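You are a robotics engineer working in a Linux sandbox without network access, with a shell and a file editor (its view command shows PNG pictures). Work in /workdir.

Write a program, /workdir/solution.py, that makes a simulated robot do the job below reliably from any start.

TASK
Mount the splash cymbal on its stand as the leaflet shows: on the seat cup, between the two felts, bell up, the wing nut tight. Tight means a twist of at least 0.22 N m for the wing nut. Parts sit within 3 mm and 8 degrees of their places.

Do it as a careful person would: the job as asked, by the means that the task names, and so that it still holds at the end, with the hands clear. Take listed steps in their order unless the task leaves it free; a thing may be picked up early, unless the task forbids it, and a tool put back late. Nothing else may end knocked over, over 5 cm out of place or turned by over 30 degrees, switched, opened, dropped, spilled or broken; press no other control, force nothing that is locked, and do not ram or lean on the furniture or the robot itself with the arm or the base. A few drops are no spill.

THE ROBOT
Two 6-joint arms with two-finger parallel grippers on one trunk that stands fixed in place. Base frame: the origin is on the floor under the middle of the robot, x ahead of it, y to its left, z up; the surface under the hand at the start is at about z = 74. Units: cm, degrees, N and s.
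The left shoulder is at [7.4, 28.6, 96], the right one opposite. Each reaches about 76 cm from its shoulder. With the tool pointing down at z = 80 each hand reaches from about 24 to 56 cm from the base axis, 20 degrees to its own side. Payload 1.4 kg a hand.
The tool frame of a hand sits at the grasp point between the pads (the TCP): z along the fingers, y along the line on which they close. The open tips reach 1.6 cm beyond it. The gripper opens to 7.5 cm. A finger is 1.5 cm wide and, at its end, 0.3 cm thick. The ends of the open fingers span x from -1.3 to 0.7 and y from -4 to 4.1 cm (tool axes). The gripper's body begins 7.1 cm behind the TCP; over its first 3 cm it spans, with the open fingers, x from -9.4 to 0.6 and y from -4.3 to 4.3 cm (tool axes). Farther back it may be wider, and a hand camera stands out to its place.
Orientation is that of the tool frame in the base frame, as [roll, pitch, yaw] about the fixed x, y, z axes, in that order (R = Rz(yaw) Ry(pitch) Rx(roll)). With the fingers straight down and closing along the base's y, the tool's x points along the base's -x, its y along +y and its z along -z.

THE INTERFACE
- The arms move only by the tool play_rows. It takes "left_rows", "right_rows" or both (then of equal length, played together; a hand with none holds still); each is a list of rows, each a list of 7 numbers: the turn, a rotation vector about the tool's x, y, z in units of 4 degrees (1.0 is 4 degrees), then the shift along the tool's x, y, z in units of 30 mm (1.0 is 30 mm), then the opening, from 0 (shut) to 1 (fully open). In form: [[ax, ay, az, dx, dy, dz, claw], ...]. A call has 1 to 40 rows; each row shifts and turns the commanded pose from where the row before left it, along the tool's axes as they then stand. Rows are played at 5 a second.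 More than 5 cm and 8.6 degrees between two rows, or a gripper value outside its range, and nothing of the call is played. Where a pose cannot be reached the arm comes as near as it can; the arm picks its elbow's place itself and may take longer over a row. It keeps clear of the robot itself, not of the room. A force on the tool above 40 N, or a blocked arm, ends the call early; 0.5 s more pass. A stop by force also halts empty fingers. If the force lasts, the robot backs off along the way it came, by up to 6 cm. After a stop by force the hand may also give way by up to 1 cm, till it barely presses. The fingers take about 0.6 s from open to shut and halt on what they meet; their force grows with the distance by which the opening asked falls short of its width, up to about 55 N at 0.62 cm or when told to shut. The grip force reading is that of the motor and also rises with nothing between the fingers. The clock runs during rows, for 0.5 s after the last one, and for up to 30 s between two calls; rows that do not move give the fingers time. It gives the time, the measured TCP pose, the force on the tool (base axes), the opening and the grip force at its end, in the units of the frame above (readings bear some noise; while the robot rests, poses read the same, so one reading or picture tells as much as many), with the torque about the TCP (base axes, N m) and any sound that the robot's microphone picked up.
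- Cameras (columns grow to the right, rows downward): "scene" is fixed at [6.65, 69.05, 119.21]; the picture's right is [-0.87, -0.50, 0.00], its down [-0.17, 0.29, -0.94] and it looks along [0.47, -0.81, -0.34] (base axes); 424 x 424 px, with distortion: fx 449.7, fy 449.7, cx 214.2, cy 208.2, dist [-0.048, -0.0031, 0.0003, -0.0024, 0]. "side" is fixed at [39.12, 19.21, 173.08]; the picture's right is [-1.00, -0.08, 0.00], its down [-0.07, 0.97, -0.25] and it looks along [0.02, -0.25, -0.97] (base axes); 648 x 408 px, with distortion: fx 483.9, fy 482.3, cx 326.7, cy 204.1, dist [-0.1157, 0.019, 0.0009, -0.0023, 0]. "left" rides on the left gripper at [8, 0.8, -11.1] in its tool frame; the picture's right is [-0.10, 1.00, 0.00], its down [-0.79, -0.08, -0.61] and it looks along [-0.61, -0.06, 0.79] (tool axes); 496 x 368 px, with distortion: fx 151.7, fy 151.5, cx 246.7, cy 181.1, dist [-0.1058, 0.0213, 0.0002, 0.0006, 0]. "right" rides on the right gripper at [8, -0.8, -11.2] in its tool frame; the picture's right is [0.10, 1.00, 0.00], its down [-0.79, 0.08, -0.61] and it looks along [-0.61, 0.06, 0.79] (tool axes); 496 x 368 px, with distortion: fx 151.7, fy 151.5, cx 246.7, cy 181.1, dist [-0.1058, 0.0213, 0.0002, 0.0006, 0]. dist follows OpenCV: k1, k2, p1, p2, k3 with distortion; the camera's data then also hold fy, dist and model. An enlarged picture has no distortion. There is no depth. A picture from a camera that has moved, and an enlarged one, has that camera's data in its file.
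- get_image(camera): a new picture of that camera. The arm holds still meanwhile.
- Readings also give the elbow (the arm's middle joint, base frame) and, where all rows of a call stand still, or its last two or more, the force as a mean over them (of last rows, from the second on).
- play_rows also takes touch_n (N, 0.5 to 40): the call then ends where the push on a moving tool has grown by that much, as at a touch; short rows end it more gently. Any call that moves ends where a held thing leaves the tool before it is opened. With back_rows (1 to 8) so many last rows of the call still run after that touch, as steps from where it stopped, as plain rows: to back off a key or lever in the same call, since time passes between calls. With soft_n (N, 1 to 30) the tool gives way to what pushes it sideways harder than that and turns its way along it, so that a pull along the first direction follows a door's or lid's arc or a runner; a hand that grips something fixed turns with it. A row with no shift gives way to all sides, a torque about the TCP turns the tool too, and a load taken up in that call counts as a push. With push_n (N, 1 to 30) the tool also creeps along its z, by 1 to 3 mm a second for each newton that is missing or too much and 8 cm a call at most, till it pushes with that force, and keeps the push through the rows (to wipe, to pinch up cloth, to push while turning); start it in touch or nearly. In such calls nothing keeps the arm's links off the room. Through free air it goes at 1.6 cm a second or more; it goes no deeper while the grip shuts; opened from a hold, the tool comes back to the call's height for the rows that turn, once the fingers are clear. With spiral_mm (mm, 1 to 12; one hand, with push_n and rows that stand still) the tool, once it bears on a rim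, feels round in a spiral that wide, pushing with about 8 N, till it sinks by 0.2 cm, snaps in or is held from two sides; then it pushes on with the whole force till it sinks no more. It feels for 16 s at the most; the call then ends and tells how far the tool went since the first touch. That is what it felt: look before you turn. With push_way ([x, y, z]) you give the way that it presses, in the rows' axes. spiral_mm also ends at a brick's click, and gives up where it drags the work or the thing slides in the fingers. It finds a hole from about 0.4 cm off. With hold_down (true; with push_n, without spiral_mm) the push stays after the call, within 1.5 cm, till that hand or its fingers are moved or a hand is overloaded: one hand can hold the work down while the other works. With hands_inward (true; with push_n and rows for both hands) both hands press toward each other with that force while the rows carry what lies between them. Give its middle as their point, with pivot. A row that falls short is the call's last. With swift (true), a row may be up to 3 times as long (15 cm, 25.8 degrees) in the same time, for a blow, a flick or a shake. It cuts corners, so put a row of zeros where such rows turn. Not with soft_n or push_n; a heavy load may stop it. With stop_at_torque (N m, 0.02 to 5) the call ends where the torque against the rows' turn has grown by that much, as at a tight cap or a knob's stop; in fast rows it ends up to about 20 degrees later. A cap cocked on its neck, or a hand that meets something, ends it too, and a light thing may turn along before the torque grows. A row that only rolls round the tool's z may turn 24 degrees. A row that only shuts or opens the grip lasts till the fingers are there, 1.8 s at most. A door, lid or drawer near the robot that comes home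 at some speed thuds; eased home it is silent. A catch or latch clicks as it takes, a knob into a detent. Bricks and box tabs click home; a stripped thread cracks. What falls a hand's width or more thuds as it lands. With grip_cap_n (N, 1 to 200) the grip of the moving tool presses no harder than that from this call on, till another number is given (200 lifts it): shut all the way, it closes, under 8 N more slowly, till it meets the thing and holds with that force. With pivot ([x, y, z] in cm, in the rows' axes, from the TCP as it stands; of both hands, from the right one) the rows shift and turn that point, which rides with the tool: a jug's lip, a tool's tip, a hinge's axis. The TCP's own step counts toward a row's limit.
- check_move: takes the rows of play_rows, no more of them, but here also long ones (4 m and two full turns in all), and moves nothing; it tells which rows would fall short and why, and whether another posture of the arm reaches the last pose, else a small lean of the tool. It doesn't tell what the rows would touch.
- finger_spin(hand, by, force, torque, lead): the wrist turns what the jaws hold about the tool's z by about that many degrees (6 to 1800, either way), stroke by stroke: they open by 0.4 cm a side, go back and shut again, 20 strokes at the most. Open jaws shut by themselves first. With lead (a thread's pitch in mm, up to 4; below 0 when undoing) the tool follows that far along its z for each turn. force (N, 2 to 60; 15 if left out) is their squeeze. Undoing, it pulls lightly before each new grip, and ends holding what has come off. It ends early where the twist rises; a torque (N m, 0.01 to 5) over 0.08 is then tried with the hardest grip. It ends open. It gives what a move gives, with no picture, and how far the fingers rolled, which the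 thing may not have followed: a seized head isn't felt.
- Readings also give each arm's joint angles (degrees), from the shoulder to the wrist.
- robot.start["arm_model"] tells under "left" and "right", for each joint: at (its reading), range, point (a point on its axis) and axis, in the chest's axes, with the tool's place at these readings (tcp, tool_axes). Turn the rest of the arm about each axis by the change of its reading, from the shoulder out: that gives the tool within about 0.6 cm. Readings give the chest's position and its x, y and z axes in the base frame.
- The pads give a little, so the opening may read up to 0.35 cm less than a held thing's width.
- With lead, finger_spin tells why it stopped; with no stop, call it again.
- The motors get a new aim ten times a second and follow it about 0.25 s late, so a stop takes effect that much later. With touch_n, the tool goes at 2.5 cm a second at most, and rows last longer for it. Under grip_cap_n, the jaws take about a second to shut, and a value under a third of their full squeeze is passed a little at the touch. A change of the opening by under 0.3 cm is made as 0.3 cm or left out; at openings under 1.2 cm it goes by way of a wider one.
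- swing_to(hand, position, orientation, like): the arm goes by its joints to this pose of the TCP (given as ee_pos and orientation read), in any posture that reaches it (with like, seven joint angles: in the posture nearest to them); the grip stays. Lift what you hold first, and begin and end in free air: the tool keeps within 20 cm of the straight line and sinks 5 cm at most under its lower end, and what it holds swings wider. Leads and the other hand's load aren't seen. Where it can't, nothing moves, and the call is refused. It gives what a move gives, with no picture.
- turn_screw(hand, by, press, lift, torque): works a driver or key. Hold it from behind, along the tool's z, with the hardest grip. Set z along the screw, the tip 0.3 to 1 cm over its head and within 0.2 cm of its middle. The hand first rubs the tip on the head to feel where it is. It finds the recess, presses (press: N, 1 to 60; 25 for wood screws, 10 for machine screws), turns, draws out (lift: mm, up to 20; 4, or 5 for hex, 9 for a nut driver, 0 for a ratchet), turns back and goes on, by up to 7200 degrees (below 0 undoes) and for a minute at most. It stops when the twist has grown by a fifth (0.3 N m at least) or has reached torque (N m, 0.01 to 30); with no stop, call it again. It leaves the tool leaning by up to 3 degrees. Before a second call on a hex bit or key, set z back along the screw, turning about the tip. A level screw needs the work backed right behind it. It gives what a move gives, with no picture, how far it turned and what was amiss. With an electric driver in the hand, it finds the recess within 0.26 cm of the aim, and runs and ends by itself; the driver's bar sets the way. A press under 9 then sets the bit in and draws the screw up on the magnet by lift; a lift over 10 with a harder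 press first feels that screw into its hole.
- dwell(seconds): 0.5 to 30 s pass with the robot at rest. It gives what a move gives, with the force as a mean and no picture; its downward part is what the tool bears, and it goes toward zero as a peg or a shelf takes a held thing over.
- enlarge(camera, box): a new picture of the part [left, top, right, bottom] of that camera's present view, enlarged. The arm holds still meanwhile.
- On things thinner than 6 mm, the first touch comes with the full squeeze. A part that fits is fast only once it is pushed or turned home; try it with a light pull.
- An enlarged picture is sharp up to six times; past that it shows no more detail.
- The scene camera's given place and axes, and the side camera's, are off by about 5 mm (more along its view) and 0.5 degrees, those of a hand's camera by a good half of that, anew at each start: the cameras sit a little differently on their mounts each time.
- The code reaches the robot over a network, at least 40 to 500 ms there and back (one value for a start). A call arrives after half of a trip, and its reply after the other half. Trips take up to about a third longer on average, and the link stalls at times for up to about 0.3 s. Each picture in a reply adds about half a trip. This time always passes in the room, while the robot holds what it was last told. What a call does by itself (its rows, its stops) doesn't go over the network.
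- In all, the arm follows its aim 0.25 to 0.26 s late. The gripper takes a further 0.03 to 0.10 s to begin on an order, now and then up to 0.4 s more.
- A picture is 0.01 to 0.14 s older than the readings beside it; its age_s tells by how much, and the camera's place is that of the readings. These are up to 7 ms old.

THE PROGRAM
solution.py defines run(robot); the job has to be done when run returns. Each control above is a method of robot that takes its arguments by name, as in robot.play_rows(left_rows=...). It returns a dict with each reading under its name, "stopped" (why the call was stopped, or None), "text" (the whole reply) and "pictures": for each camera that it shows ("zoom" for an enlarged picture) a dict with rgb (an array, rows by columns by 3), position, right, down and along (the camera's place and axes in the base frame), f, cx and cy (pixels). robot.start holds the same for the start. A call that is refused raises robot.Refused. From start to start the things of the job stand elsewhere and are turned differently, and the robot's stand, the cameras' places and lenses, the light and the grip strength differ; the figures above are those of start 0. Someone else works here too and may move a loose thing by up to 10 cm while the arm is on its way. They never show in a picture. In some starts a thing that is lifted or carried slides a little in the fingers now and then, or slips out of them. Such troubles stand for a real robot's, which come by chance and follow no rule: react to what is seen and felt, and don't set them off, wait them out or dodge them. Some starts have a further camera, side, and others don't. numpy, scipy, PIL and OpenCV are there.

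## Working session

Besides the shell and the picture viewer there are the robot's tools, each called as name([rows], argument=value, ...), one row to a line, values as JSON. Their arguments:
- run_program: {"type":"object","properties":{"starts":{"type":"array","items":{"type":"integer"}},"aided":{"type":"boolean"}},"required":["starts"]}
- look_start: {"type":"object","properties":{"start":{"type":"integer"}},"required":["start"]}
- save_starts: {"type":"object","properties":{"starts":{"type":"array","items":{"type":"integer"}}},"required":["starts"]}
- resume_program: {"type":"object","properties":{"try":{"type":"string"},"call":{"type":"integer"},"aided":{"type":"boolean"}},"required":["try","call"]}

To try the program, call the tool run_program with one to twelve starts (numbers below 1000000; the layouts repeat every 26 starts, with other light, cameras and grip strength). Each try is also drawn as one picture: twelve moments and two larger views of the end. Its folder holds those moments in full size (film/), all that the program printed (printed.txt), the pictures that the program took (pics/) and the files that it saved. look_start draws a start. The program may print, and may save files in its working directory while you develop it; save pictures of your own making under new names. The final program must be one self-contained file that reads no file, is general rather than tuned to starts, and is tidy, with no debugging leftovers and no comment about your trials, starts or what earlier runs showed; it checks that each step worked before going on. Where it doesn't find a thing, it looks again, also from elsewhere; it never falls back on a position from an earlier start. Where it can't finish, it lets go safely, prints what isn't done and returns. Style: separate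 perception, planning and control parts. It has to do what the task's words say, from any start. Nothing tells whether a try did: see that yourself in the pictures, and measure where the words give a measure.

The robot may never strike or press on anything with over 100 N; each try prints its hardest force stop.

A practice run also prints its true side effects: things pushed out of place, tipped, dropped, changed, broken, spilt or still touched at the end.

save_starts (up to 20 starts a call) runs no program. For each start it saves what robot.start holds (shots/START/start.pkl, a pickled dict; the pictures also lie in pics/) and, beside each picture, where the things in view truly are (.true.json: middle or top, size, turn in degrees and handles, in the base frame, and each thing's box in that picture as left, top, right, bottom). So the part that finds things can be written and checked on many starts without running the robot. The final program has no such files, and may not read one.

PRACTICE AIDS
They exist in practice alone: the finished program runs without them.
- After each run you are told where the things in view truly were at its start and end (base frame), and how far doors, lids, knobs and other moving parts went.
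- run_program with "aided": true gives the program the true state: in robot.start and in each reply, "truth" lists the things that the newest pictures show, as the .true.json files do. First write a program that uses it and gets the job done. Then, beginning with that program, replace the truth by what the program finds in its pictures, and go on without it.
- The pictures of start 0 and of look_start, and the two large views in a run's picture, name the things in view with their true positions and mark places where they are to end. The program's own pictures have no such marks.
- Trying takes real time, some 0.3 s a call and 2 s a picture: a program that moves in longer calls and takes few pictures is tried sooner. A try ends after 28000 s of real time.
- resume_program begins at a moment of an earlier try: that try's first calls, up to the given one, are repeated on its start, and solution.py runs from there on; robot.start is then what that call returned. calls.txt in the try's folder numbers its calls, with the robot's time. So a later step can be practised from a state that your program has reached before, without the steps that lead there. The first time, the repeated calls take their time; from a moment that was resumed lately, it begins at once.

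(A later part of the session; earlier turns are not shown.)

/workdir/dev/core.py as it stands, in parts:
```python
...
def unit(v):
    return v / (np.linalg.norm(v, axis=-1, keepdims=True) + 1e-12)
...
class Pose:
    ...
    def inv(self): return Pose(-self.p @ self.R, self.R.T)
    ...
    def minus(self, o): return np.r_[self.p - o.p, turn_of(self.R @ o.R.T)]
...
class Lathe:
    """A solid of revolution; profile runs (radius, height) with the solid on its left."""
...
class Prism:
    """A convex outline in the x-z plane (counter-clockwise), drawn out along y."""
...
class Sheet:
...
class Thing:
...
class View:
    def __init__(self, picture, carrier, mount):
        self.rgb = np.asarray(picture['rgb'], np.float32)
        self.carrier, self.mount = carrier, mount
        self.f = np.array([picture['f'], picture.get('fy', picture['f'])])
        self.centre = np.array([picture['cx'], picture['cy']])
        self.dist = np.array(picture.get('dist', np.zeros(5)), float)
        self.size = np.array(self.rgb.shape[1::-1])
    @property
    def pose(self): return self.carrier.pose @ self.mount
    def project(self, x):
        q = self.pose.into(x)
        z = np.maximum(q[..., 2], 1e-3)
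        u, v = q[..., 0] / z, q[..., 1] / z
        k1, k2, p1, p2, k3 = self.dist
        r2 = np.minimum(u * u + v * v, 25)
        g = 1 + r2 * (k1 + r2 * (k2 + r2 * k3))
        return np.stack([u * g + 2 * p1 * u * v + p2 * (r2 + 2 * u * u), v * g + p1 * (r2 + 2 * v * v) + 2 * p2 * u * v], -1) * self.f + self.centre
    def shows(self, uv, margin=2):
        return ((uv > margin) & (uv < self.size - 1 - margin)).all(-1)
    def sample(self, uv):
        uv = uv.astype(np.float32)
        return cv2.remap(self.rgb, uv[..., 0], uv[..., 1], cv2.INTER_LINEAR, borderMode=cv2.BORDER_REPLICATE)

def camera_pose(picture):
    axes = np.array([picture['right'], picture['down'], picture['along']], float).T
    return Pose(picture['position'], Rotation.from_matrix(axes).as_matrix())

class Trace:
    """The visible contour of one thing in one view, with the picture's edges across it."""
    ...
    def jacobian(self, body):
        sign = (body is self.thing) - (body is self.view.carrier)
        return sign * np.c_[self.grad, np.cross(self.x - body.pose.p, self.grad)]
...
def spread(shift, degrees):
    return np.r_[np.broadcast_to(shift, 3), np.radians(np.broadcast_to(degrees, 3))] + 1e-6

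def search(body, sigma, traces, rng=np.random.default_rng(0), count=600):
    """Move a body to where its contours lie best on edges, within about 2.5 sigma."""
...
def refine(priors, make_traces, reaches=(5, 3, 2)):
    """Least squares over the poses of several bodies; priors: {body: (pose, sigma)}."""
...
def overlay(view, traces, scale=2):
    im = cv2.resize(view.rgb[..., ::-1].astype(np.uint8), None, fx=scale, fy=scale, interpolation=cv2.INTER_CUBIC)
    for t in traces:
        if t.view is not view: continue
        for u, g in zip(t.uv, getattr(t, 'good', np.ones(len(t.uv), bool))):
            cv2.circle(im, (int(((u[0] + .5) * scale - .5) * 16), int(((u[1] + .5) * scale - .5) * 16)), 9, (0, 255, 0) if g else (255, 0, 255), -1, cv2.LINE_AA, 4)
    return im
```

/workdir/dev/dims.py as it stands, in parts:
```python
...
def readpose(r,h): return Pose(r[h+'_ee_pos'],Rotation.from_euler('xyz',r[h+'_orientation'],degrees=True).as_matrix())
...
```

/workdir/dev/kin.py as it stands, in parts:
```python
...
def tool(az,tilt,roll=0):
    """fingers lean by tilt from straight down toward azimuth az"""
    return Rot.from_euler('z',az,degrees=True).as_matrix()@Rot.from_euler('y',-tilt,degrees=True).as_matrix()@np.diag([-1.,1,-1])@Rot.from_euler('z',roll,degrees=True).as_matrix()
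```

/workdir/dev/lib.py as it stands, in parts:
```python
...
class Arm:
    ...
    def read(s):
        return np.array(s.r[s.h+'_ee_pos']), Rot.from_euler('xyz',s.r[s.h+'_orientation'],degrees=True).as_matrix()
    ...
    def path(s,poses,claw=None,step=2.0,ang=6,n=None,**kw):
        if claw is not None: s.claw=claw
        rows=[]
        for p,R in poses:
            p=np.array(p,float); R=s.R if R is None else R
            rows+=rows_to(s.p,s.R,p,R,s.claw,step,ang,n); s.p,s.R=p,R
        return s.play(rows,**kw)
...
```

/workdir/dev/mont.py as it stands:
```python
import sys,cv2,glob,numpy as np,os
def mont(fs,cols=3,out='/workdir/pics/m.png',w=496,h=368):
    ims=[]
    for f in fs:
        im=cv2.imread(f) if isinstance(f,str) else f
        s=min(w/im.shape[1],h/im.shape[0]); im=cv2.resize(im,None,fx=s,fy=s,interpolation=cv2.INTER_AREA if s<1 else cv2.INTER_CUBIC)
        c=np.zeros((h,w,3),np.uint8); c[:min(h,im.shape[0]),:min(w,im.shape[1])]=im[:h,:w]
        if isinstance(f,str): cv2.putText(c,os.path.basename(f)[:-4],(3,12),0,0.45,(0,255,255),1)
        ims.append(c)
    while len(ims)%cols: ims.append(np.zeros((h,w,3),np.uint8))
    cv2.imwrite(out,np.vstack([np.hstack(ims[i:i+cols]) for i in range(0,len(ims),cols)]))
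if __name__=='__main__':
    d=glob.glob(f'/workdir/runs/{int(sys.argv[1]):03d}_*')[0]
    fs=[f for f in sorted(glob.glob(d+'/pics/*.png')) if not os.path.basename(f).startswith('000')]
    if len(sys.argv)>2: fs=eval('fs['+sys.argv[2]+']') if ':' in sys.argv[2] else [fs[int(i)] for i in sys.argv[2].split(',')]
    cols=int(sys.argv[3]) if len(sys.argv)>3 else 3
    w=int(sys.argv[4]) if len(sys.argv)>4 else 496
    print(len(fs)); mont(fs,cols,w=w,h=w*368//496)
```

View /workdir/pics/m.png

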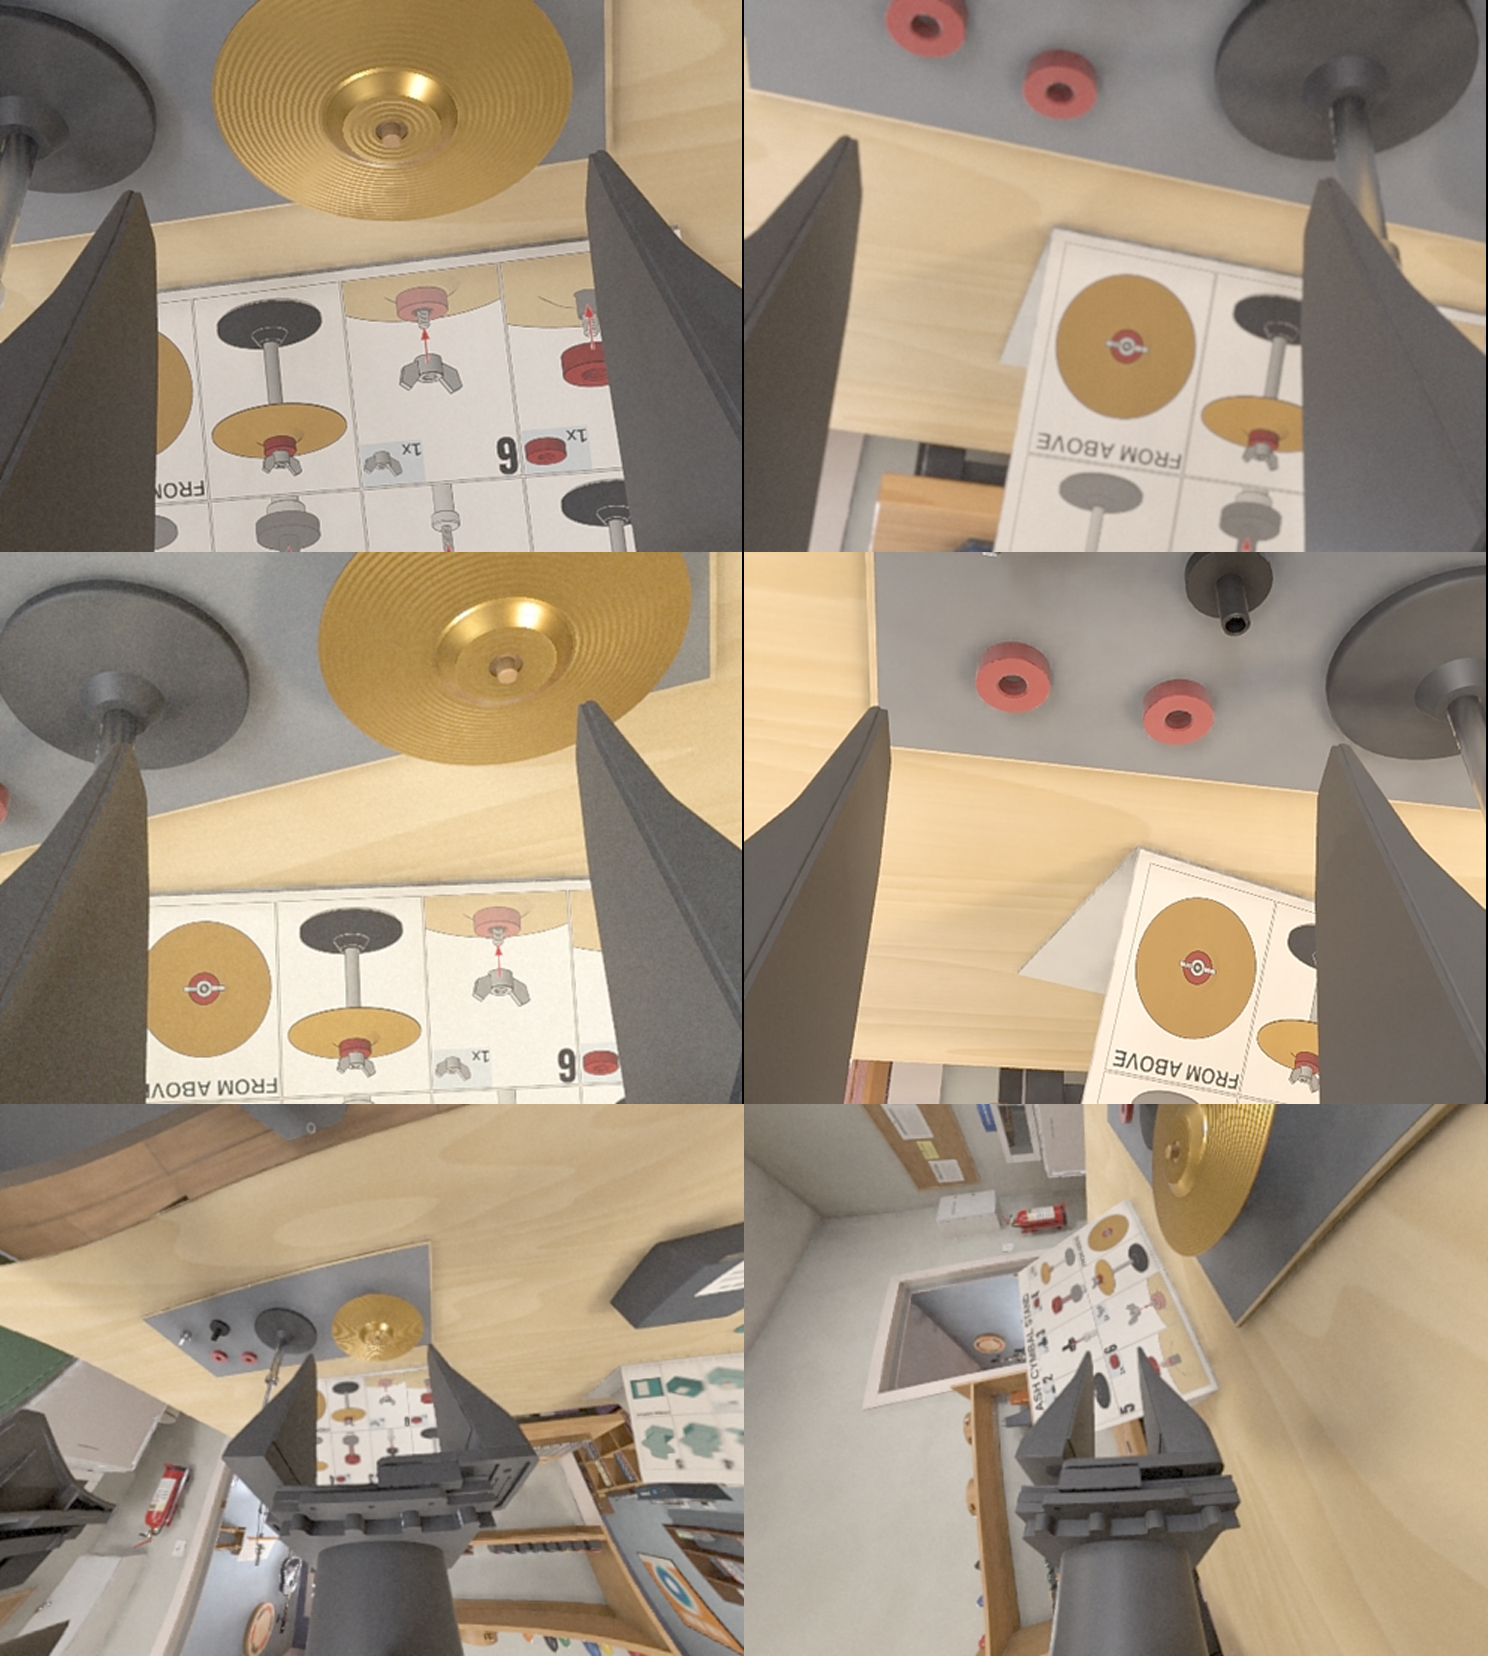

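```bash
cd /workdir/dev; cat > fing.py <<'E'
from dims import *
import core; core.GAMMA=2.2
S=[]
for s in range(12):
    log=pickle.load(open(f'../runs/006_start{s}/log.pkl','rb'))
    for i,e in enumerate(log):
        if e['tag']=='fingers':
            rp=readpose(e['r'],e['cam']); m=rp.inv()@camera_pose(e['pic'])
            S.append((s,e['cam'],e['pic'],m,e['r'][e['cam']+'_width'],log[i-1]['pic']))
print([(a[0],a[1][0],a[3].p,a[4]) for a in S[:6]])
s,h,pic,m,w,_=S[7]
v=View(pic,Thing([],Pose()),m)
def bp(u,axis,val):
    d=m.R@np.r_[((np.array(u)+.5)/1.5-.5-v.centre)/v.f,1]; return m.p+d*(val-m.p[axis])/d[axis]
for u in [(143,158),(146,215),(131,370),(116,520)]: print('in',bp(u,1,-w/2))
for u in [(589,194),(574,245),(570,400),(566,550)]: print('in',bp(u,1,w/2))
for u in [(143,158),(128,155),(48,250),(0,290),(589,194),(602,194),(672,305),(744,365)]: print('out',bp(u,0,.6))
ims=[]
for k in (7,9):
  im=np.clip((S[k][2]['rgb'][...,::-1]/255.)**.5*255,0,255).astype(np.uint8)
  ims+=[im[70:200,20:150],im[90:220,350:480]]
mont(ims,2,w=650,h=650)
E
python3 fing.py
```

```text
[(0, 'l', array([  7.97,   0.83, -11.12]), 7.49), (0, 'r', array([  8.1 ,  -0.75, -11.24]), 7.49), (1, 'l', array([  8.06,   0.82, -11.1 ]), 7.51), (1, 'r', array([  8.02,  -0.91, -11.19]), 7.51), (2, 'l', array([  8.  ,   0.87, -11.11]), 7.49), (2, 'r', array([  8.15,  -0.73, -11.24]), 7.49)]
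in [ 0.36 -3.75  1.59]
in [-0.75 -3.75  1.54]
in [-2.68 -3.75 -0.32]
in [-4.45 -3.75 -2.07]
in [0.48 3.75 1.42]
in [-0.58  3.75  1.41]
in [-2.42  3.75 -0.58]
in [-4.12  3.75 -2.39]
out [ 0.6  -3.66  1.19]
out [ 0.6  -3.91  1.25]
out [ 0.6  -4.44 -1.43]
out [ 0.6  -4.79 -2.36]
out [0.6  3.68 1.22]
out [0.6  3.91 1.25]
out [ 0.6   4.29 -1.61]
out [ 0.6   4.93 -2.78]
```

View /workdir/pics/m.png

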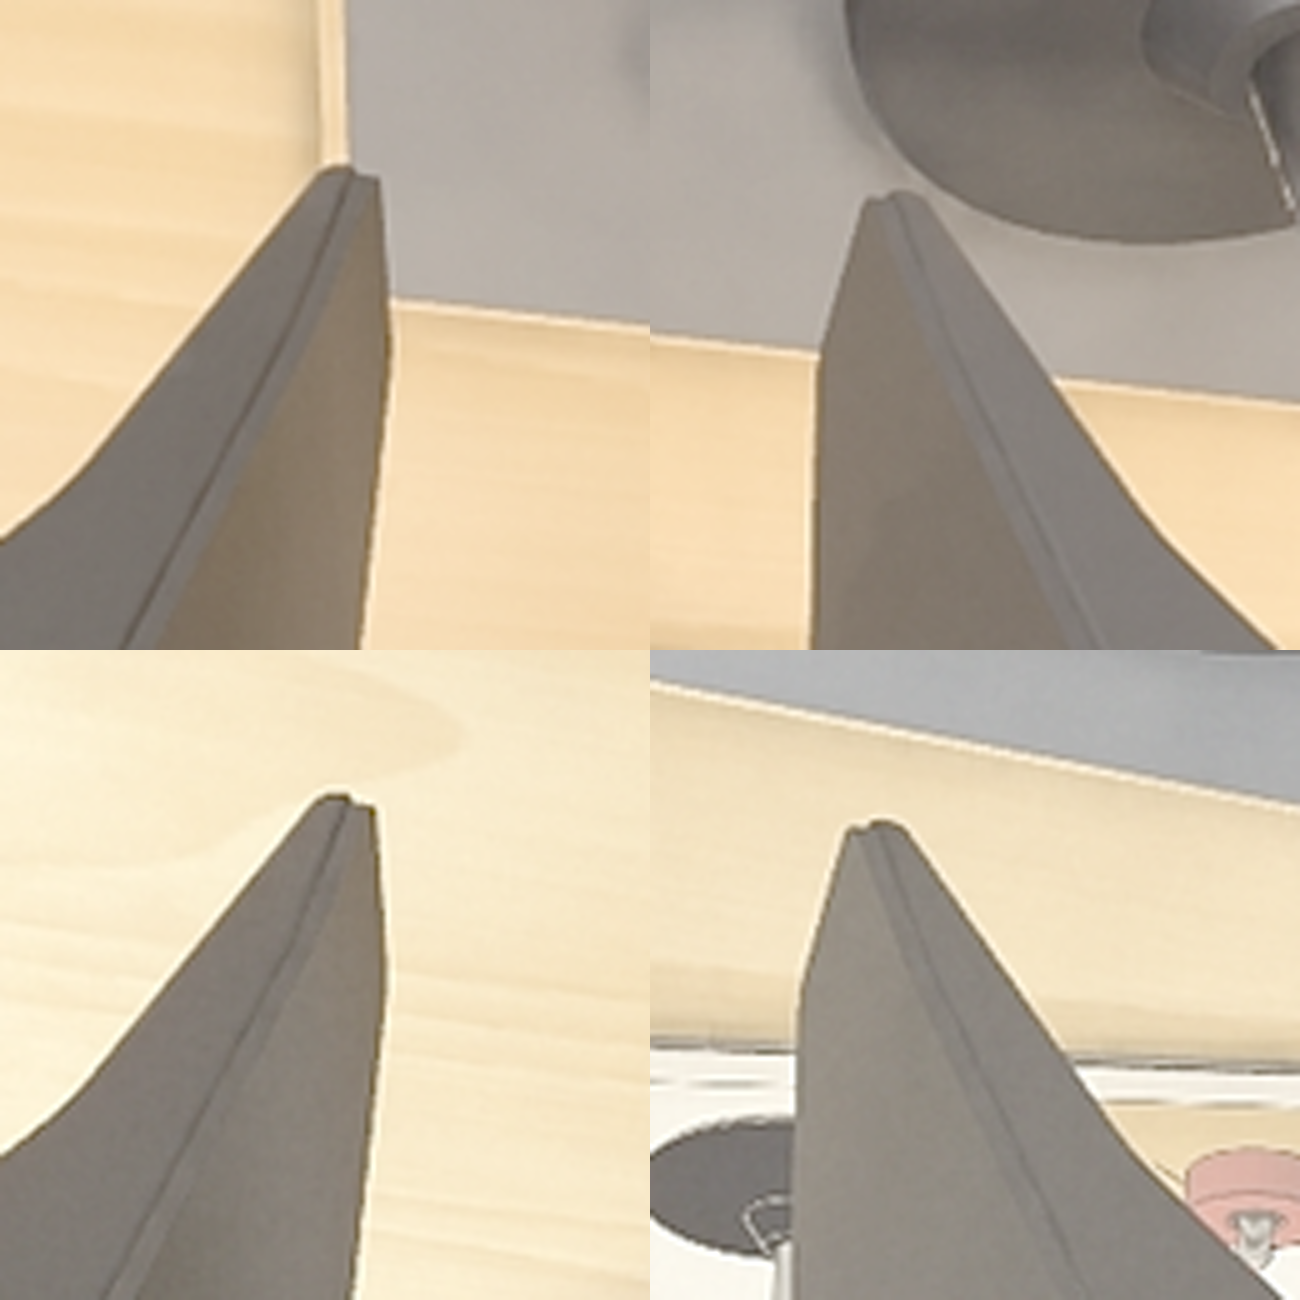

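```bash
cd /workdir/dev; cat > fing.py <<'E'
from dims import *
import core; core.GAMMA=2.2
class Wire:
    def __init__(s,pts,side): s.pts,s.side=pts,side
    def contour(s,eye,spacing):
        out=[]
        for j,(a,b) in enumerate(zip(s.pts,s.pts[1:])):
            n=max(int(np.linalg.norm(b-a)/spacing),2); k=(np.arange(n)[:,None]+.5)/n
            out.append((a+k*(b-a),0*k+unit(b-a),0*k+s.side*unit(np.cross(b-a,eye-a)),'dark',j+k.mean()*0))
        return out
    def hides(s,eye,x): return np.zeros(len(x),bool)
P=np.array([(-4.2,0,-2.2),(-.62,0,1.5),(.48,0,1.5),(.6,.27,1.55),(.6,.65,-1.4),(.6,1.15,-2.6)])
free=[(0,0),(1,0),(1,2),(2,0),(2,2),(3,1),(3,2),(4,1),(4,2),(5,1)]
def fingers(P,w): return [Wire((P+[0,w/2,0])*[1,s,1],-s*SG) for s in(1,-1)]
SG=1
S=[]
for s in range(12):
    log=pickle.load(open(f'../runs/006_start{s}/log.pkl','rb'))
    for i,e in enumerate(log):
        if e['tag']=='fingers':
            rp=readpose(e['r'],e['cam']); m=rp.inv()@camera_pose(e['pic'])
            cam=Thing([],m); S.append(dict(s=s,h=e['cam'],cam=cam,m=m,v=View(e['pic'],cam,Pose()),w=7.5))
a=S[7]; t=Trace(a['v'],Thing(fingers(P,7.5),Pose())); print(t.across[:3],t.uv[:3])
if t.across[0,0]>0: SG=-1
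sg=spread(.2,.3)
for it in range(5):
    H=np.eye(len(free))/.5**2; b=np.zeros(len(free)); out=[]
    for a in S:
        th=Thing(fingers(P,7.5),Pose()); mk=lambda:[Trace(a['v'],th)]
        if it==0: search(a['cam'],sg,mk())
        tr,cov=refine({a['cam']:(a['m'],sg)},mk,(6,3) if it<2 else (3,)); t=tr[0]; a['t']=t
        Jp=np.zeros((len(t.x),len(free)))
        for n in range(len(t.x)):
            j=int(t.ids[n]); x=t.x[n].copy(); sy=np.sign(x[1]); x[1]=abs(x[1])-3.75; k=np.linalg.norm(x-P[j])/np.linalg.norm(P[j+1]-P[j])
            for c,(v,ax) in enumerate(free): Jp[n,c]=((v==j)*(1-k)+(v==j+1)*k)*t.grad[n,ax]*(sy if ax==1 else 1)
        Jc=t.jacobian(a['cam']); w=t.good*1.; d=a['cam'].pose.minus(a['m'])
        Hc=Jc.T@(w[:,None]*Jc)+np.diag(sg**-2); Hpc=Jp.T@(w[:,None]*Jc); bc=Jc.T@(w*t.miss)-d/sg**2
        H+=Jp.T@(w[:,None]*Jp)-Hpc@np.linalg.solve(Hc,Hpc.T); b+=Jp.T@(w*t.miss)-Hpc@np.linalg.solve(Hc,bc)
        out.append(np.r_[d[:3],np.degrees(d[3:]),t.good.mean(),np.median(abs(t.miss))])
    dx=np.linalg.solve(H,b)
    for (v,ax),e in zip(free,dx): P[v,ax]+=e
print(P); out=np.array(out); print(out); print(out.mean(0),out.std(0)); print(np.sqrt(np.diag(cov)))
mont([overlay(S[k]['v'],[S[k]['t']]) for k in (0,1,7,9)],2,w=744,h=552)
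E
python3 fing.py
```

```text
[[-1.   -0.03]
 [-1.   -0.03]
 [-1.   -0.03]] [[375.1  360.29]
 [375.21 356.92]
 [375.32 353.55]]
[[-3.48  0.   -2.2 ]
 [-0.6   0.    1.53]
 [ 0.54  0.    1.55]
 [ 0.6   0.27  1.6 ]
 [ 0.6   0.76 -1.15]
 [ 0.6   1.36 -2.6 ]]
[[ 0.16 -0.1  -0.03 -0.02  0.11 -0.03  0.83  0.16]
 [-0.31  0.24  0.28 -0.06  0.12 -0.14  0.83  0.21]
 [-0.16  0.12 -0.14 -0.03  0.12  0.35  0.85  0.33]
 [ 0.15  0.01  0.34  0.12 -0.11  0.06  0.86  0.21]
 [-0.11  0.31 -0.17 -0.07 -0.    0.06  0.84  0.25]
 [-0.26 -0.1  -0.02  0.01  0.17 -0.06  0.81  0.31]
 [ 0.09  0.11 -0.08  0.03  0.02  0.15  0.85  0.2 ]
 [ 0.18 -0.01  0.07  0.02 -0.21  0.14  0.86  0.19]
 [-0.19  0.07  0.06  0.04 -0.09  0.04  0.86  0.19]
 [ 0.36 -0.11 -0.21 -0.1  -0.12  0.16  0.83  0.16]
 [ 0.13  0.22  0.04 -0.19  0.11 -0.05  0.85  0.19]
 [-0.37  0.04  0.24 -0.24  0.16  0.03  0.84  0.15]
 [-0.29 -0.28 -0.16 -0.1   0.12  0.27  0.85  0.15]
 [ 0.11  0.08  0.21 -0.1   0.02  0.07  0.87  0.16]
 [ 0.21  0.06 -0.14  0.    0.16  0.12  0.89  0.15]
 [-0.47  0.03  0.56  0.03 -0.16 -0.1   0.86  0.19]
 [ 0.2   0.11 -0.25  0.31 -0.04 -0.09  0.87  0.21]
 [-0.34 -0.16  0.71  0.03  0.24  0.1   0.77  0.24]
 [ 0.18  0.03 -0.22 -0.09  0.03  0.16  0.87  0.23]
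 [ 0.08 -0.14 -0.28 -0.07  0.43 -0.25  0.85  0.26]
 [ 0.04  0.09 -0.18  0.22  0.05 -0.3   0.87  0.17]
 [ 0.13  0.15 -0.19  0.05  0.1  -0.13  0.88  0.18]
 [-0.09  0.25  0.11  0.07  0.07 -0.13  0.86  0.2 ]
 [ 0.19 -0.38 -0.53 -0.22  0.41  0.36  0.88  0.16]]
[-0.02  0.03  0.   -0.01  0.07  0.03  0.85  0.2 ] [0.23 0.16 0.28 0.12 0.15 0.17 0.03 0.05]
[0.03 0.05 0.02 0.   0.   0.  ]
```

```bash
mkdir -p /workdir/src; cd /workdir/src
cat > a_geometry.py <<'E'
"""Mount a splash cymbal on its stand: seat cup, felt, cymbal, felt, wing nut.

Perception fits the outlines of known shapes to the hand cameras' pictures, planning picks
hand poses that are reachable and clear, control moves the soft arms and does the steps.
Lengths are in cm; angles are in radians unless a name or a constant says degrees.
"""
import cv2
import numpy as np
from scipy.ndimage import gaussian_filter1d, maximum_filter1d
from scipy.spatial import ConvexHull
from scipy.spatial.transform import Rotation


# ======================================================================================
# Geometry
# ======================================================================================

UP = np.array([0.0, 0.0, 1.0])


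def unit(v):
    return v / (np.linalg.norm(v, axis=-1, keepdims=True) + 1e-12)


def turn(vector):
    return Rotation.from_rotvec(vector).as_matrix()


def turn_of(matrix):
    return Rotation.from_matrix(matrix).as_rotvec()


def yawed(degrees):
    return turn(UP * np.radians(degrees))


def heading(degrees):
    return yawed(degrees)[:, 0]


def bearing(v):
    return np.degrees(np.arctan2(v[1], v[0]))


def leaning(azimuth, lean, roll=0.0):
    """Tool axes with the fingers leaning from straight down toward an azimuth (degrees)."""
    return Rotation.from_euler("ZYZ", [azimuth, 180 - lean, roll], degrees=True).as_matrix()


def spread(shift, degrees):
    """Standard deviations of a pose: three shifts and three turns."""
    return np.r_[np.broadcast_to(shift, 3), np.radians(np.broadcast_to(degrees, 3))] + 1e-6


class Pose:
    def __init__(self, p=(0, 0, 0), R=np.eye(3)):
        self.p, self.R = np.array(p, float), np.array(R, float)

    def __matmul__(self, other):
        return Pose(self.out(other.p), self.R @ other.R)

    def inv(self):
        return Pose(-self.p @ self.R, self.R.T)

    def out(self, x):
        return np.asarray(x) @ self.R.T + self.p

    def into(self, x):
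        return (np.asarray(x) - self.p) @ self.R

    def shifted(self, d):
        return Pose(self.p + d, self.R)

    def moved(self, d):
        return Pose(self.p + d[:3], turn(d[3:]) @ self.R)

    def turned(self, R, centre):
        return Pose(centre + R @ (self.p - centre), R @ self.R)

    def minus(self, other):
        return np.r_[self.p - other.p, turn_of(self.R @ other.R.T)]

    def tilt(self):
        return np.degrees(np.arccos(np.clip(self.R[2, 2], -1, 1)))

E
python3 - <<'E'
import re
s=open('/workdir/dev/core.py').read()
def cls(n):
    m=re.search(r'^(class|def) '+n+r'\b.*?(?=^(class|def) )',s,re.S|re.M); return m.group(0).rstrip()+'\n\n\n'
def spaced(t): return re.sub(r'\n    (def |@property)',lambda m:'\n\n    '+m.group(1),t).replace('@property\n\n','@property\n')
open('/workdir/src/b_shapes.py','w').write('\n# '+'='*86+'\n# Shapes\n# '+'='*86+'\n\n'+''.join(spaced(cls(n)) for n in('Lathe','Prism','Sheet','Thing')))
open('/workdir/src/c_fitting.py','w').write('\n# '+'='*86+'\n# Perception: fitting outlines to pictures\n# '+'='*86+'''

GAMMA = 2.2
LOOKS = {
    "grey": np.array([0.5, 0.5, -1]),
    "brass": np.array([-0.5, -0.5, 1]),
    "dark": np.ones(3) / 3,
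    "red": np.array([-1.0, 1, 0]),
}


'''+''.join(spaced(cls(n)) for n in('View','camera_pose','Trace','search','refine')))
E
cat >> b_shapes.py <<'E'
class Hull(Prism):
    """A convex body that only hides what lies behind it."""

    def __init__(self, corners):
        planes = ConvexHull(corners).equations
        self.corners, self.normals, self.offsets = np.array(corners), planes[:, :3], -planes[:, 3]


class Wire:
    """A dark body's outline as one fixed camera sees it; side tells where the body lies."""

    def __init__(self, points, side):
        self.points, self.side = points, side

    def contour(self, eye, spacing):
        out = []
        for j, (a, b) in enumerate(zip(self.points, self.points[1:])):
            n = max(int(np.linalg.norm(b - a) / spacing), 2)
            s = (np.arange(n)[:, None] + 0.5) / n
            outward = self.side * unit(np.cross(b - a, eye - a))
            out.append((a + s * (b - a), 0 * s + unit(b - a), 0 * s + outward, "dark", j))
        return out

    def hides(self, eye, x):
        return np.zeros(len(x), bool)


BOARD_Z = 74.9
ROD_TOP, COLLAR_TOP = 16.9, 12.2
CUP_DISC, CUP_TOP, FELT_TOP, CYMBAL_TOP, HUB_TOP = 0.89, 3.585, 1.19, 1.33, 1.37
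CYMBAL_RADIUS, PEG_HEIGHT = 7.6, 4.8

BOARD = [Sheet(10.64, 27.62)]
STAND = [Lathe(
    [(0, .1), (5.97, .15), (5.94, 1.145), (1.8, 1.6), (1, 2.7), (.795, 2.7), (.795, 11.32), (1.137, 11.32),
     (1.137, COLLAR_TOP), (.4, COLLAR_TOP), (.4, 16.8), (.3, ROD_TOP), (0, ROD_TOP)],
    [None, "dark", "dark", None, None] + ["edge"] * 7 + [None], creases=(8,))]
CUP = [Lathe([(.45, 0), (1.888, .02), (1.888, CUP_DISC), (.595, CUP_DISC), (.595, CUP_TOP), (.45, CUP_TOP), (.45, 0)],
             ["dark"] * 5 + [None] * 2)]
FELT = [Lathe([(.67, 0), (1.785, 0), (1.785, FELT_TOP), (.67, FELT_TOP), (.67, 0)],
              ["red"] * 3 + ["edge", None], creases=(2, 3))]
CYMBAL = [Lathe(
    [(.65, 1.2), (1.95, 1.2), (2.65, .62), (7.57, 0), (CYMBAL_RADIUS, .15), (2.7, .72), (2, CYMBAL_TOP),
     (.65, CYMBAL_TOP), (.65, 1.2)], [None] * 3 + ["brass"] * 2 + [None, None, "edge", None])]
WING = [(.9, .3), (2, .78), (2.27, 1.93), (1.62, 2.37), (.8, 1.38)]
NUT = [Lathe([(.43, 0), (.945, 0), (.945, HUB_TOP), (.43, HUB_TOP), (.43, 0)], "edge", creases=(2, 3)),
       Prism(WING, .2, "edge"), Prism([(-x, z) for x, z in WING[::-1]], .2, "edge")]

FINGER_OUTLINE = np.array([(-3.48, 0, -2.2), (-.6, 0, 1.53), (.54, 0, 1.55), (.6, .27, 1.6), (.6, .76, -1.15),
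                           (.6, 1.36, -2.6)])
FINGER_SECTIONS = [(1.65, -.65, .33), (-1.2, -2.8, .85), (-6, -7, 3.2), (-7.1, -9.4, 3.2)]  # z, back, thickness
HAND_BLOCKS = [((-9.4, .7), (-5, 5), (-10.5, -7.1)), ((-7.6, -1.2), (-3.2, 3.2), (-24, -10))]
CAMERA_BLOCK = ((0, 10.5), (-3, 3), (-15, -10))


def block(xs, ys, zs):
    return [(x, y, z) for x in xs for y in ys for z in zs]


def finger_wires(width):
    return [Wire((FINGER_OUTLINE + [0, width / 2, 0]) * [1, side, 1], side) for side in (1, -1)]


def hand_solids(width):
    solids = [Hull(block(*b)) for b in HAND_BLOCKS]
    for side in (1, -1):
        rings = [block((back, .68), (side * (width / 2 - .03), side * (width / 2 + thick)), [z])
                 for z, back, thick in FINGER_SECTIONS]
        solids += [Hull(a + b) for a, b in zip(rings, rings[1:])]
    return solids

E
cat > e_planning.py <<'E'

# ======================================================================================
# Planning
# ======================================================================================

class Chain:
    """Forward and inverse kinematics of one arm, for many postures at once."""
    JOINTS = [0, 1, 3, 4, 5, 6]

    def __init__(self, start, side):
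        model = start["arm_model"][side]
        chest = Pose(start["chest position"], np.array(start["chest axes"]).T)
        self.home = np.radians(model["at"])[self.JOINTS]
        self.low, self.high = np.radians(model["range"])[self.JOINTS].T
        self.points = chest.out(model["point"])[self.JOINTS]
        self.axes = unit(np.array(model["axis"]) @ chest.R.T)[self.JOINTS]
        self.tool = Pose(chest.out(model["tcp"]), turn(turn_of(chest.R @ np.array(model["tool_axes"]).T)))

    def frames(self, q):
        """Tool position, tool axes, Jacobian and joint places for each row of q."""
        q = np.atleast_2d(q)
        R, t = np.tile(np.eye(3), (len(q), 1, 1)), np.zeros((len(q), 3))
        points, axes = [], []
        for point, axis, angle in zip(self.points, self.axes, (q - self.home).T):
            points.append(R @ point + t)
            axes.append(R @ axis)
            R = R @ turn(angle[:, None] * axis)
            t = points[-1] - R @ point
        p, points, axes = R @ self.tool.p + t, np.stack(points, 1), np.stack(axes, 1)
        jacobian = np.concatenate([np.cross(axes, p[:, None] - points), axes], 2).transpose(0, 2, 1)
        return p, R @ self.tool.R, jacobian, points

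    def poses(self, q):
        return [Pose(p, R) for p, R in zip(*self.frames(q)[:2])]

    def solve(self, poses, seed):
        """Joint angles for each pose, and how far they fall short of it."""
        goal_p, goal_R = np.array([a.p for a in poses]), np.array([a.R for a in poses])
        q = np.broadcast_to(seed, (len(poses), 6)).copy()
        weight = np.array([1, 1, 1, 20, 20, 20.0])
        for _ in range(60):
            p, R, jacobian, _ = self.frames(q)
            miss = np.c_[goal_p - p, turn_of(goal_R @ R.transpose(0, 2, 1))] * weight
            if abs(miss).max() < 1e-4:
                break
            Jt = jacobian.transpose(0, 2, 1) * weight
            step = np.linalg.solve(Jt @ Jt.transpose(0, 2, 1) + 0.05 * np.eye(6), Jt @ miss[..., None])[..., 0]
            q = np.clip(q + step / np.maximum(abs(step).max(1, keepdims=True) / 0.3, 1), self.low, self.high)
        return q, np.linalg.norm(miss, axis=1)

    def margin(self, q):
        """Degrees to the nearest joint limit."""
        return np.degrees(np.minimum(q - self.low, self.high - q).min(-1))

    def azimuth(self, p):
        return bearing(p - self.points[0])

E
cat > f_arm.py <<'E'

# ======================================================================================
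# Control: the arms
# ======================================================================================

class Bias:
    """Kalman filter for how the true hand pose differs from what the motors read.

    State: joint offsets, a steady pose offset, and a local one that fades as the arm moves on.
    """
    SAG = np.radians([0, 0.54, 0, 2.5, 0, 0]) / 30
    LOCAL = spread(0.13, 0.2) ** 2

    def __init__(self, chain, q):
        self.chain, self.q = chain, q
        self.x = np.zeros(18)
        joints = np.radians([0.8, 0.7, 0.5, 2.6, 1.1, 2.0])
        mix = np.eye(18)
        mix[6:9, :6] = -chain.frames(q)[2][0, :3]
        self.P = mix @ np.diag(np.r_[joints ** 2, spread(0.5, 0.4) ** 2, self.LOCAL]) @ mix.T

    def joint_offsets(self, q):
        p, R, jacobian, _ = self.chain.frames(q)
        lever = jacobian[:, 2] + np.cross(jacobian[:, 3:].transpose(0, 2, 1), -15 * R[:, None, :, 2])[..., 2]
        return self.x[:6] - self.SAG * lever

    def true_poses(self, q):
        return [pose.moved(self.x[6:12] + self.x[12:]) for pose in self.chain.poses(q + self.joint_offsets(q))]

    def joints_for(self, poses, seed):
        offset = self.x[6:12] + self.x[12:]
        q, short = self.chain.solve([pose.moved(-offset) for pose in poses], seed)
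        return q - self.joint_offsets(q), short

    def advance(self, q):
        keep = np.exp(-np.linalg.norm(q - self.q) / 0.6)
        fade = np.r_[np.ones(12), np.full(6, keep)]
        self.q, self.x = q, fade * self.x
        self.P = self.P * np.outer(fade, fade) + np.diag(np.r_[np.zeros(12), self.LOCAL * (1 - keep ** 2)])

    def sensitivity(self):
        return np.c_[self.chain.frames(self.q + self.x[:6])[2][0], np.eye(6), np.eye(6)]

    def sigma(self):
        H = self.sensitivity()
        return np.sqrt(np.diag(H @ self.P @ H.T))

    def observe(self, pose, covariance):
        H = self.sensitivity()
        gain = self.P @ H.T @ np.linalg.inv(H @ self.P @ H.T + covariance)
        start, self.P = self.x, self.P - gain @ H @ self.P
        for _ in range(3):
            self.x = start + gain @ (pose.minus(self.true_poses(self.q)[0]) + H @ (self.x - start))


class Friction:
    """Each joint trails its aim by centre + band * direction; both are learnt while it moves."""

    def __init__(self):
        self.band = np.radians([0.25, 0.7, 0.6, 0.45, 0.35, 0.3])
        self.x = np.c_[np.zeros(6), self.band]
        self.P = np.array([np.diag([b, 0.3 * b]) ** 2 for b in self.band])

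    def lag(self, direction):
        return self.x[:, 0] + self.x[:, 1] * direction

    def learn(self, lag, direction, moved):
        drift = min(np.linalg.norm(moved) / 0.5, 1)
        for j, b in enumerate(self.band):
            self.P[j] += np.diag([0.3 * b, 0.08 * b]) ** 2 * (drift + 0.01)
            h = np.array([1, direction[j]])
            surprise = lag[j] - h @ self.x[j]
            if abs(direction[j]) == 1 and (abs(moved[j]) > np.radians(0.08) or surprise * direction[j] > 0):
                gain = self.P[j] @ h / (h @ self.P[j] @ h + np.radians(0.05) ** 2)
                self.x[j] += gain * surprise
                self.P[j] -= np.outer(gain, h @ self.P[j])


class Arm:
    """One arm with its gripper; poses are true ones, as the pictures tell them."""
    OPENING = 7.5

    def __init__(self, robot, side):
        self.robot, self.side = robot, side
        self.chain = Chain(robot.start, side)
        self.friction = Friction()
        self.reply, self.q = robot.start, self.chain.home
        self.q = self.read_joints()
        self.bias = Bias(self.chain, self.q)
        self.hand = Thing([], Pose(), side + " hand")
        self.mount = self.read_pose().inv() @ camera_pose(robot.start["pictures"][side])
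        self.aim, self.aim_q = self.read_pose(), self.q
        self.direction = np.zeros(6)
        self.claw = 1.0
        self.load = None
        self.update(robot.start)

    def reading(self, name):
        return self.reply[f"{self.side}_{name}"]

    @property
    def width(self):
        return self.reading("width")

    @property
    def pose(self):
        return self.hand.pose

    def read_pose(self):
        turned = Rotation.from_euler("xyz", self.reading("orientation"), degrees=True)
        return Pose(self.reading("ee_pos"), turned.as_matrix())

    def read_joints(self):
        return self.chain.solve([self.read_pose()], np.radians(self.reading("joint angles"))[Chain.JOINTS])[0][0]

    def update(self, reply):
        self.reply = reply
        self.q = self.read_joints()
        self.bias.advance(self.q)
        self.hand.solids = hand_solids(self.width)
        self.place_hand(self.bias.true_poses(self.q)[0])

    def place_hand(self, pose):
        if self.load is not None:
            self.load.pose = pose @ self.hand.pose.inv() @ self.load.pose
        self.hand.pose = pose

    def joints_for(self, poses):
        return self.bias.joints_for(poses, self.q)

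    def play(self, rows, **options):
        for first in range(0, len(rows), 40):
            reply = self.robot.play_rows(**{self.side + "_rows": rows[first:first + 40]}, **options)
            if reply["stopped"]:
                break
        self.update(reply)
        if reply["stopped"]:
            self.aim, self.aim_q, self.direction = self.read_pose(), self.q, np.zeros(6)
        return reply["stopped"]

    def row_to(self, aim):
        """Rows that take the commanded pose to aim, each within the allowed step."""
        step = self.aim.inv() @ aim
        turning = turn_of(step.R)
        n = int(max(np.linalg.norm(step.p) / 4.5, np.degrees(np.linalg.norm(turning)) / 8)) + 1
        self.aim = aim
        return [[*map(float, np.degrees(turning) / n / 4), *map(float, step.p @ turn(turning * k / n) / n / 3),
                 float(self.claw)] for k in range(n)]

    def follow(self, path, free=True, **options):
        """Run through joint postures, leading each joint by its friction."""
        before = last = self.q
        aims = []
        for q in path:
            moving = abs(q - last) > np.radians(0.03)
            self.direction = np.where(moving, np.sign(q - last), self.direction)
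            self.aim_q = np.where(moving, q + self.friction.lag(self.direction), self.aim_q)
            last = np.where(moving, q, last)
            aims.append(np.clip(self.aim_q, self.chain.low + 0.01, self.chain.high - 0.01))
        rows = [row for aim in self.chain.poses(np.array(aims + aims[-1:])) for row in self.row_to(aim)]
        stopped = self.play(rows, **options)
        if free and not stopped:
            self.friction.learn(self.aim_q - self.q, self.direction, self.q - before)
        return stopped

    @staticmethod
    def easing(steps):
        return (1 - np.cos(np.linspace(0, np.pi, int(1.5 * steps) + 3)[1:])) / 2

    def travel(self, q):
        """Go to a posture by the joints."""
        reach = np.linalg.norm(self.chain.poses(q)[0].p - self.read_pose().p)
        steps = self.easing(max(np.degrees(abs(q - self.q).max()) / 5, reach / 2.5))
        return self.follow(self.q + steps[:, None] * (q - self.q))

    def move(self, pose, step=1.5, **options):
        """Go to a pose along a straight line."""
        way = pose.minus(self.pose)
        steps = self.easing(max(np.linalg.norm(way[:3]) / step, np.degrees(np.linalg.norm(way[3:])) / 4))
        return self.follow(self.joints_for([self.pose.moved(s * way) for s in steps])[0], **options)

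    def settle(self, pose, within=0.04, tries=5):
        """Move to a pose and take out what the friction leaves over."""
        for _ in range(tries):
            miss = pose.minus(self.pose)
            if np.linalg.norm(miss[:3]) < within and np.degrees(np.linalg.norm(miss[3:])) < 10 * within:
                return True
            self.move(pose)
        return False

    def grip(self, width, force=200, rows=2):
        self.claw = np.clip(width / self.OPENING, 0, 1)
        self.play([[0, 0, 0, 0, 0, 0, float(self.claw)]] * rows, grip_cap_n=force)

E
cat > ../dev/build.py <<'E'
import sys,glob
src=''.join(open(f).read() for f in sorted(glob.glob('/workdir/src/*.py')))
open('/workdir/dev/core2.py','w').write(src)
for extra in sys.argv[1:]: src+='\n'+open(f'/workdir/dev/{extra}.py').read()
open('/workdir/solution.py','w').write(src.rstrip()+'\n')
compile(src,'solution.py','exec')
E
cat > ../dev/x_motion.py <<'E'
import pickle
np.set_printoptions(precision=2,suppress=True,linewidth=170)
def run(robot):
    a=Arm(robot,'right'); rng=np.random.default_rng(0); log=[]
    f0=a.follow
    def follow(path,**k):
        q0=a.q; r=f0(path,**k); log.append(dict(q0=q0,q=a.q,aim=a.aim_q,goal=path[-1],d=a.direction,x=a.friction.x.copy(),F=a.reading('wrist_force'),T=a.reading('torque'))); return r
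    a.follow=follow
    for P in (Pose([35,-25,98],leaning(10,25)),Pose([45,-8,97],leaning(25,32)),Pose([42,-25,84],leaning(10,32))):
        a.travel(a.joints_for([P])[0][0])
        for k in range(9):
            T=P.shifted(rng.normal(size=3)*[1,.2,.05][k%3]) if k else P; P=T; out=[]
            for i in range(3):
                e=T.minus(a.pose); out.append(f'{e[:3]} {np.degrees(np.linalg.norm(e[3:])):.2f}'); a.move(T)
            e=T.minus(a.pose); print(*out,e[:3])
        print(np.degrees(a.friction.x.T))
    pickle.dump(log,open('log.pkl','wb'))
E
cd ..; python3 dev/build.py x_motion; cd dev; python3 -c "
from core2 import *; from kin import tool
print(abs(leaning(20,35,10)-tool(20,35,10)).max())"
```

```text
1.1102230246251565e-16
```

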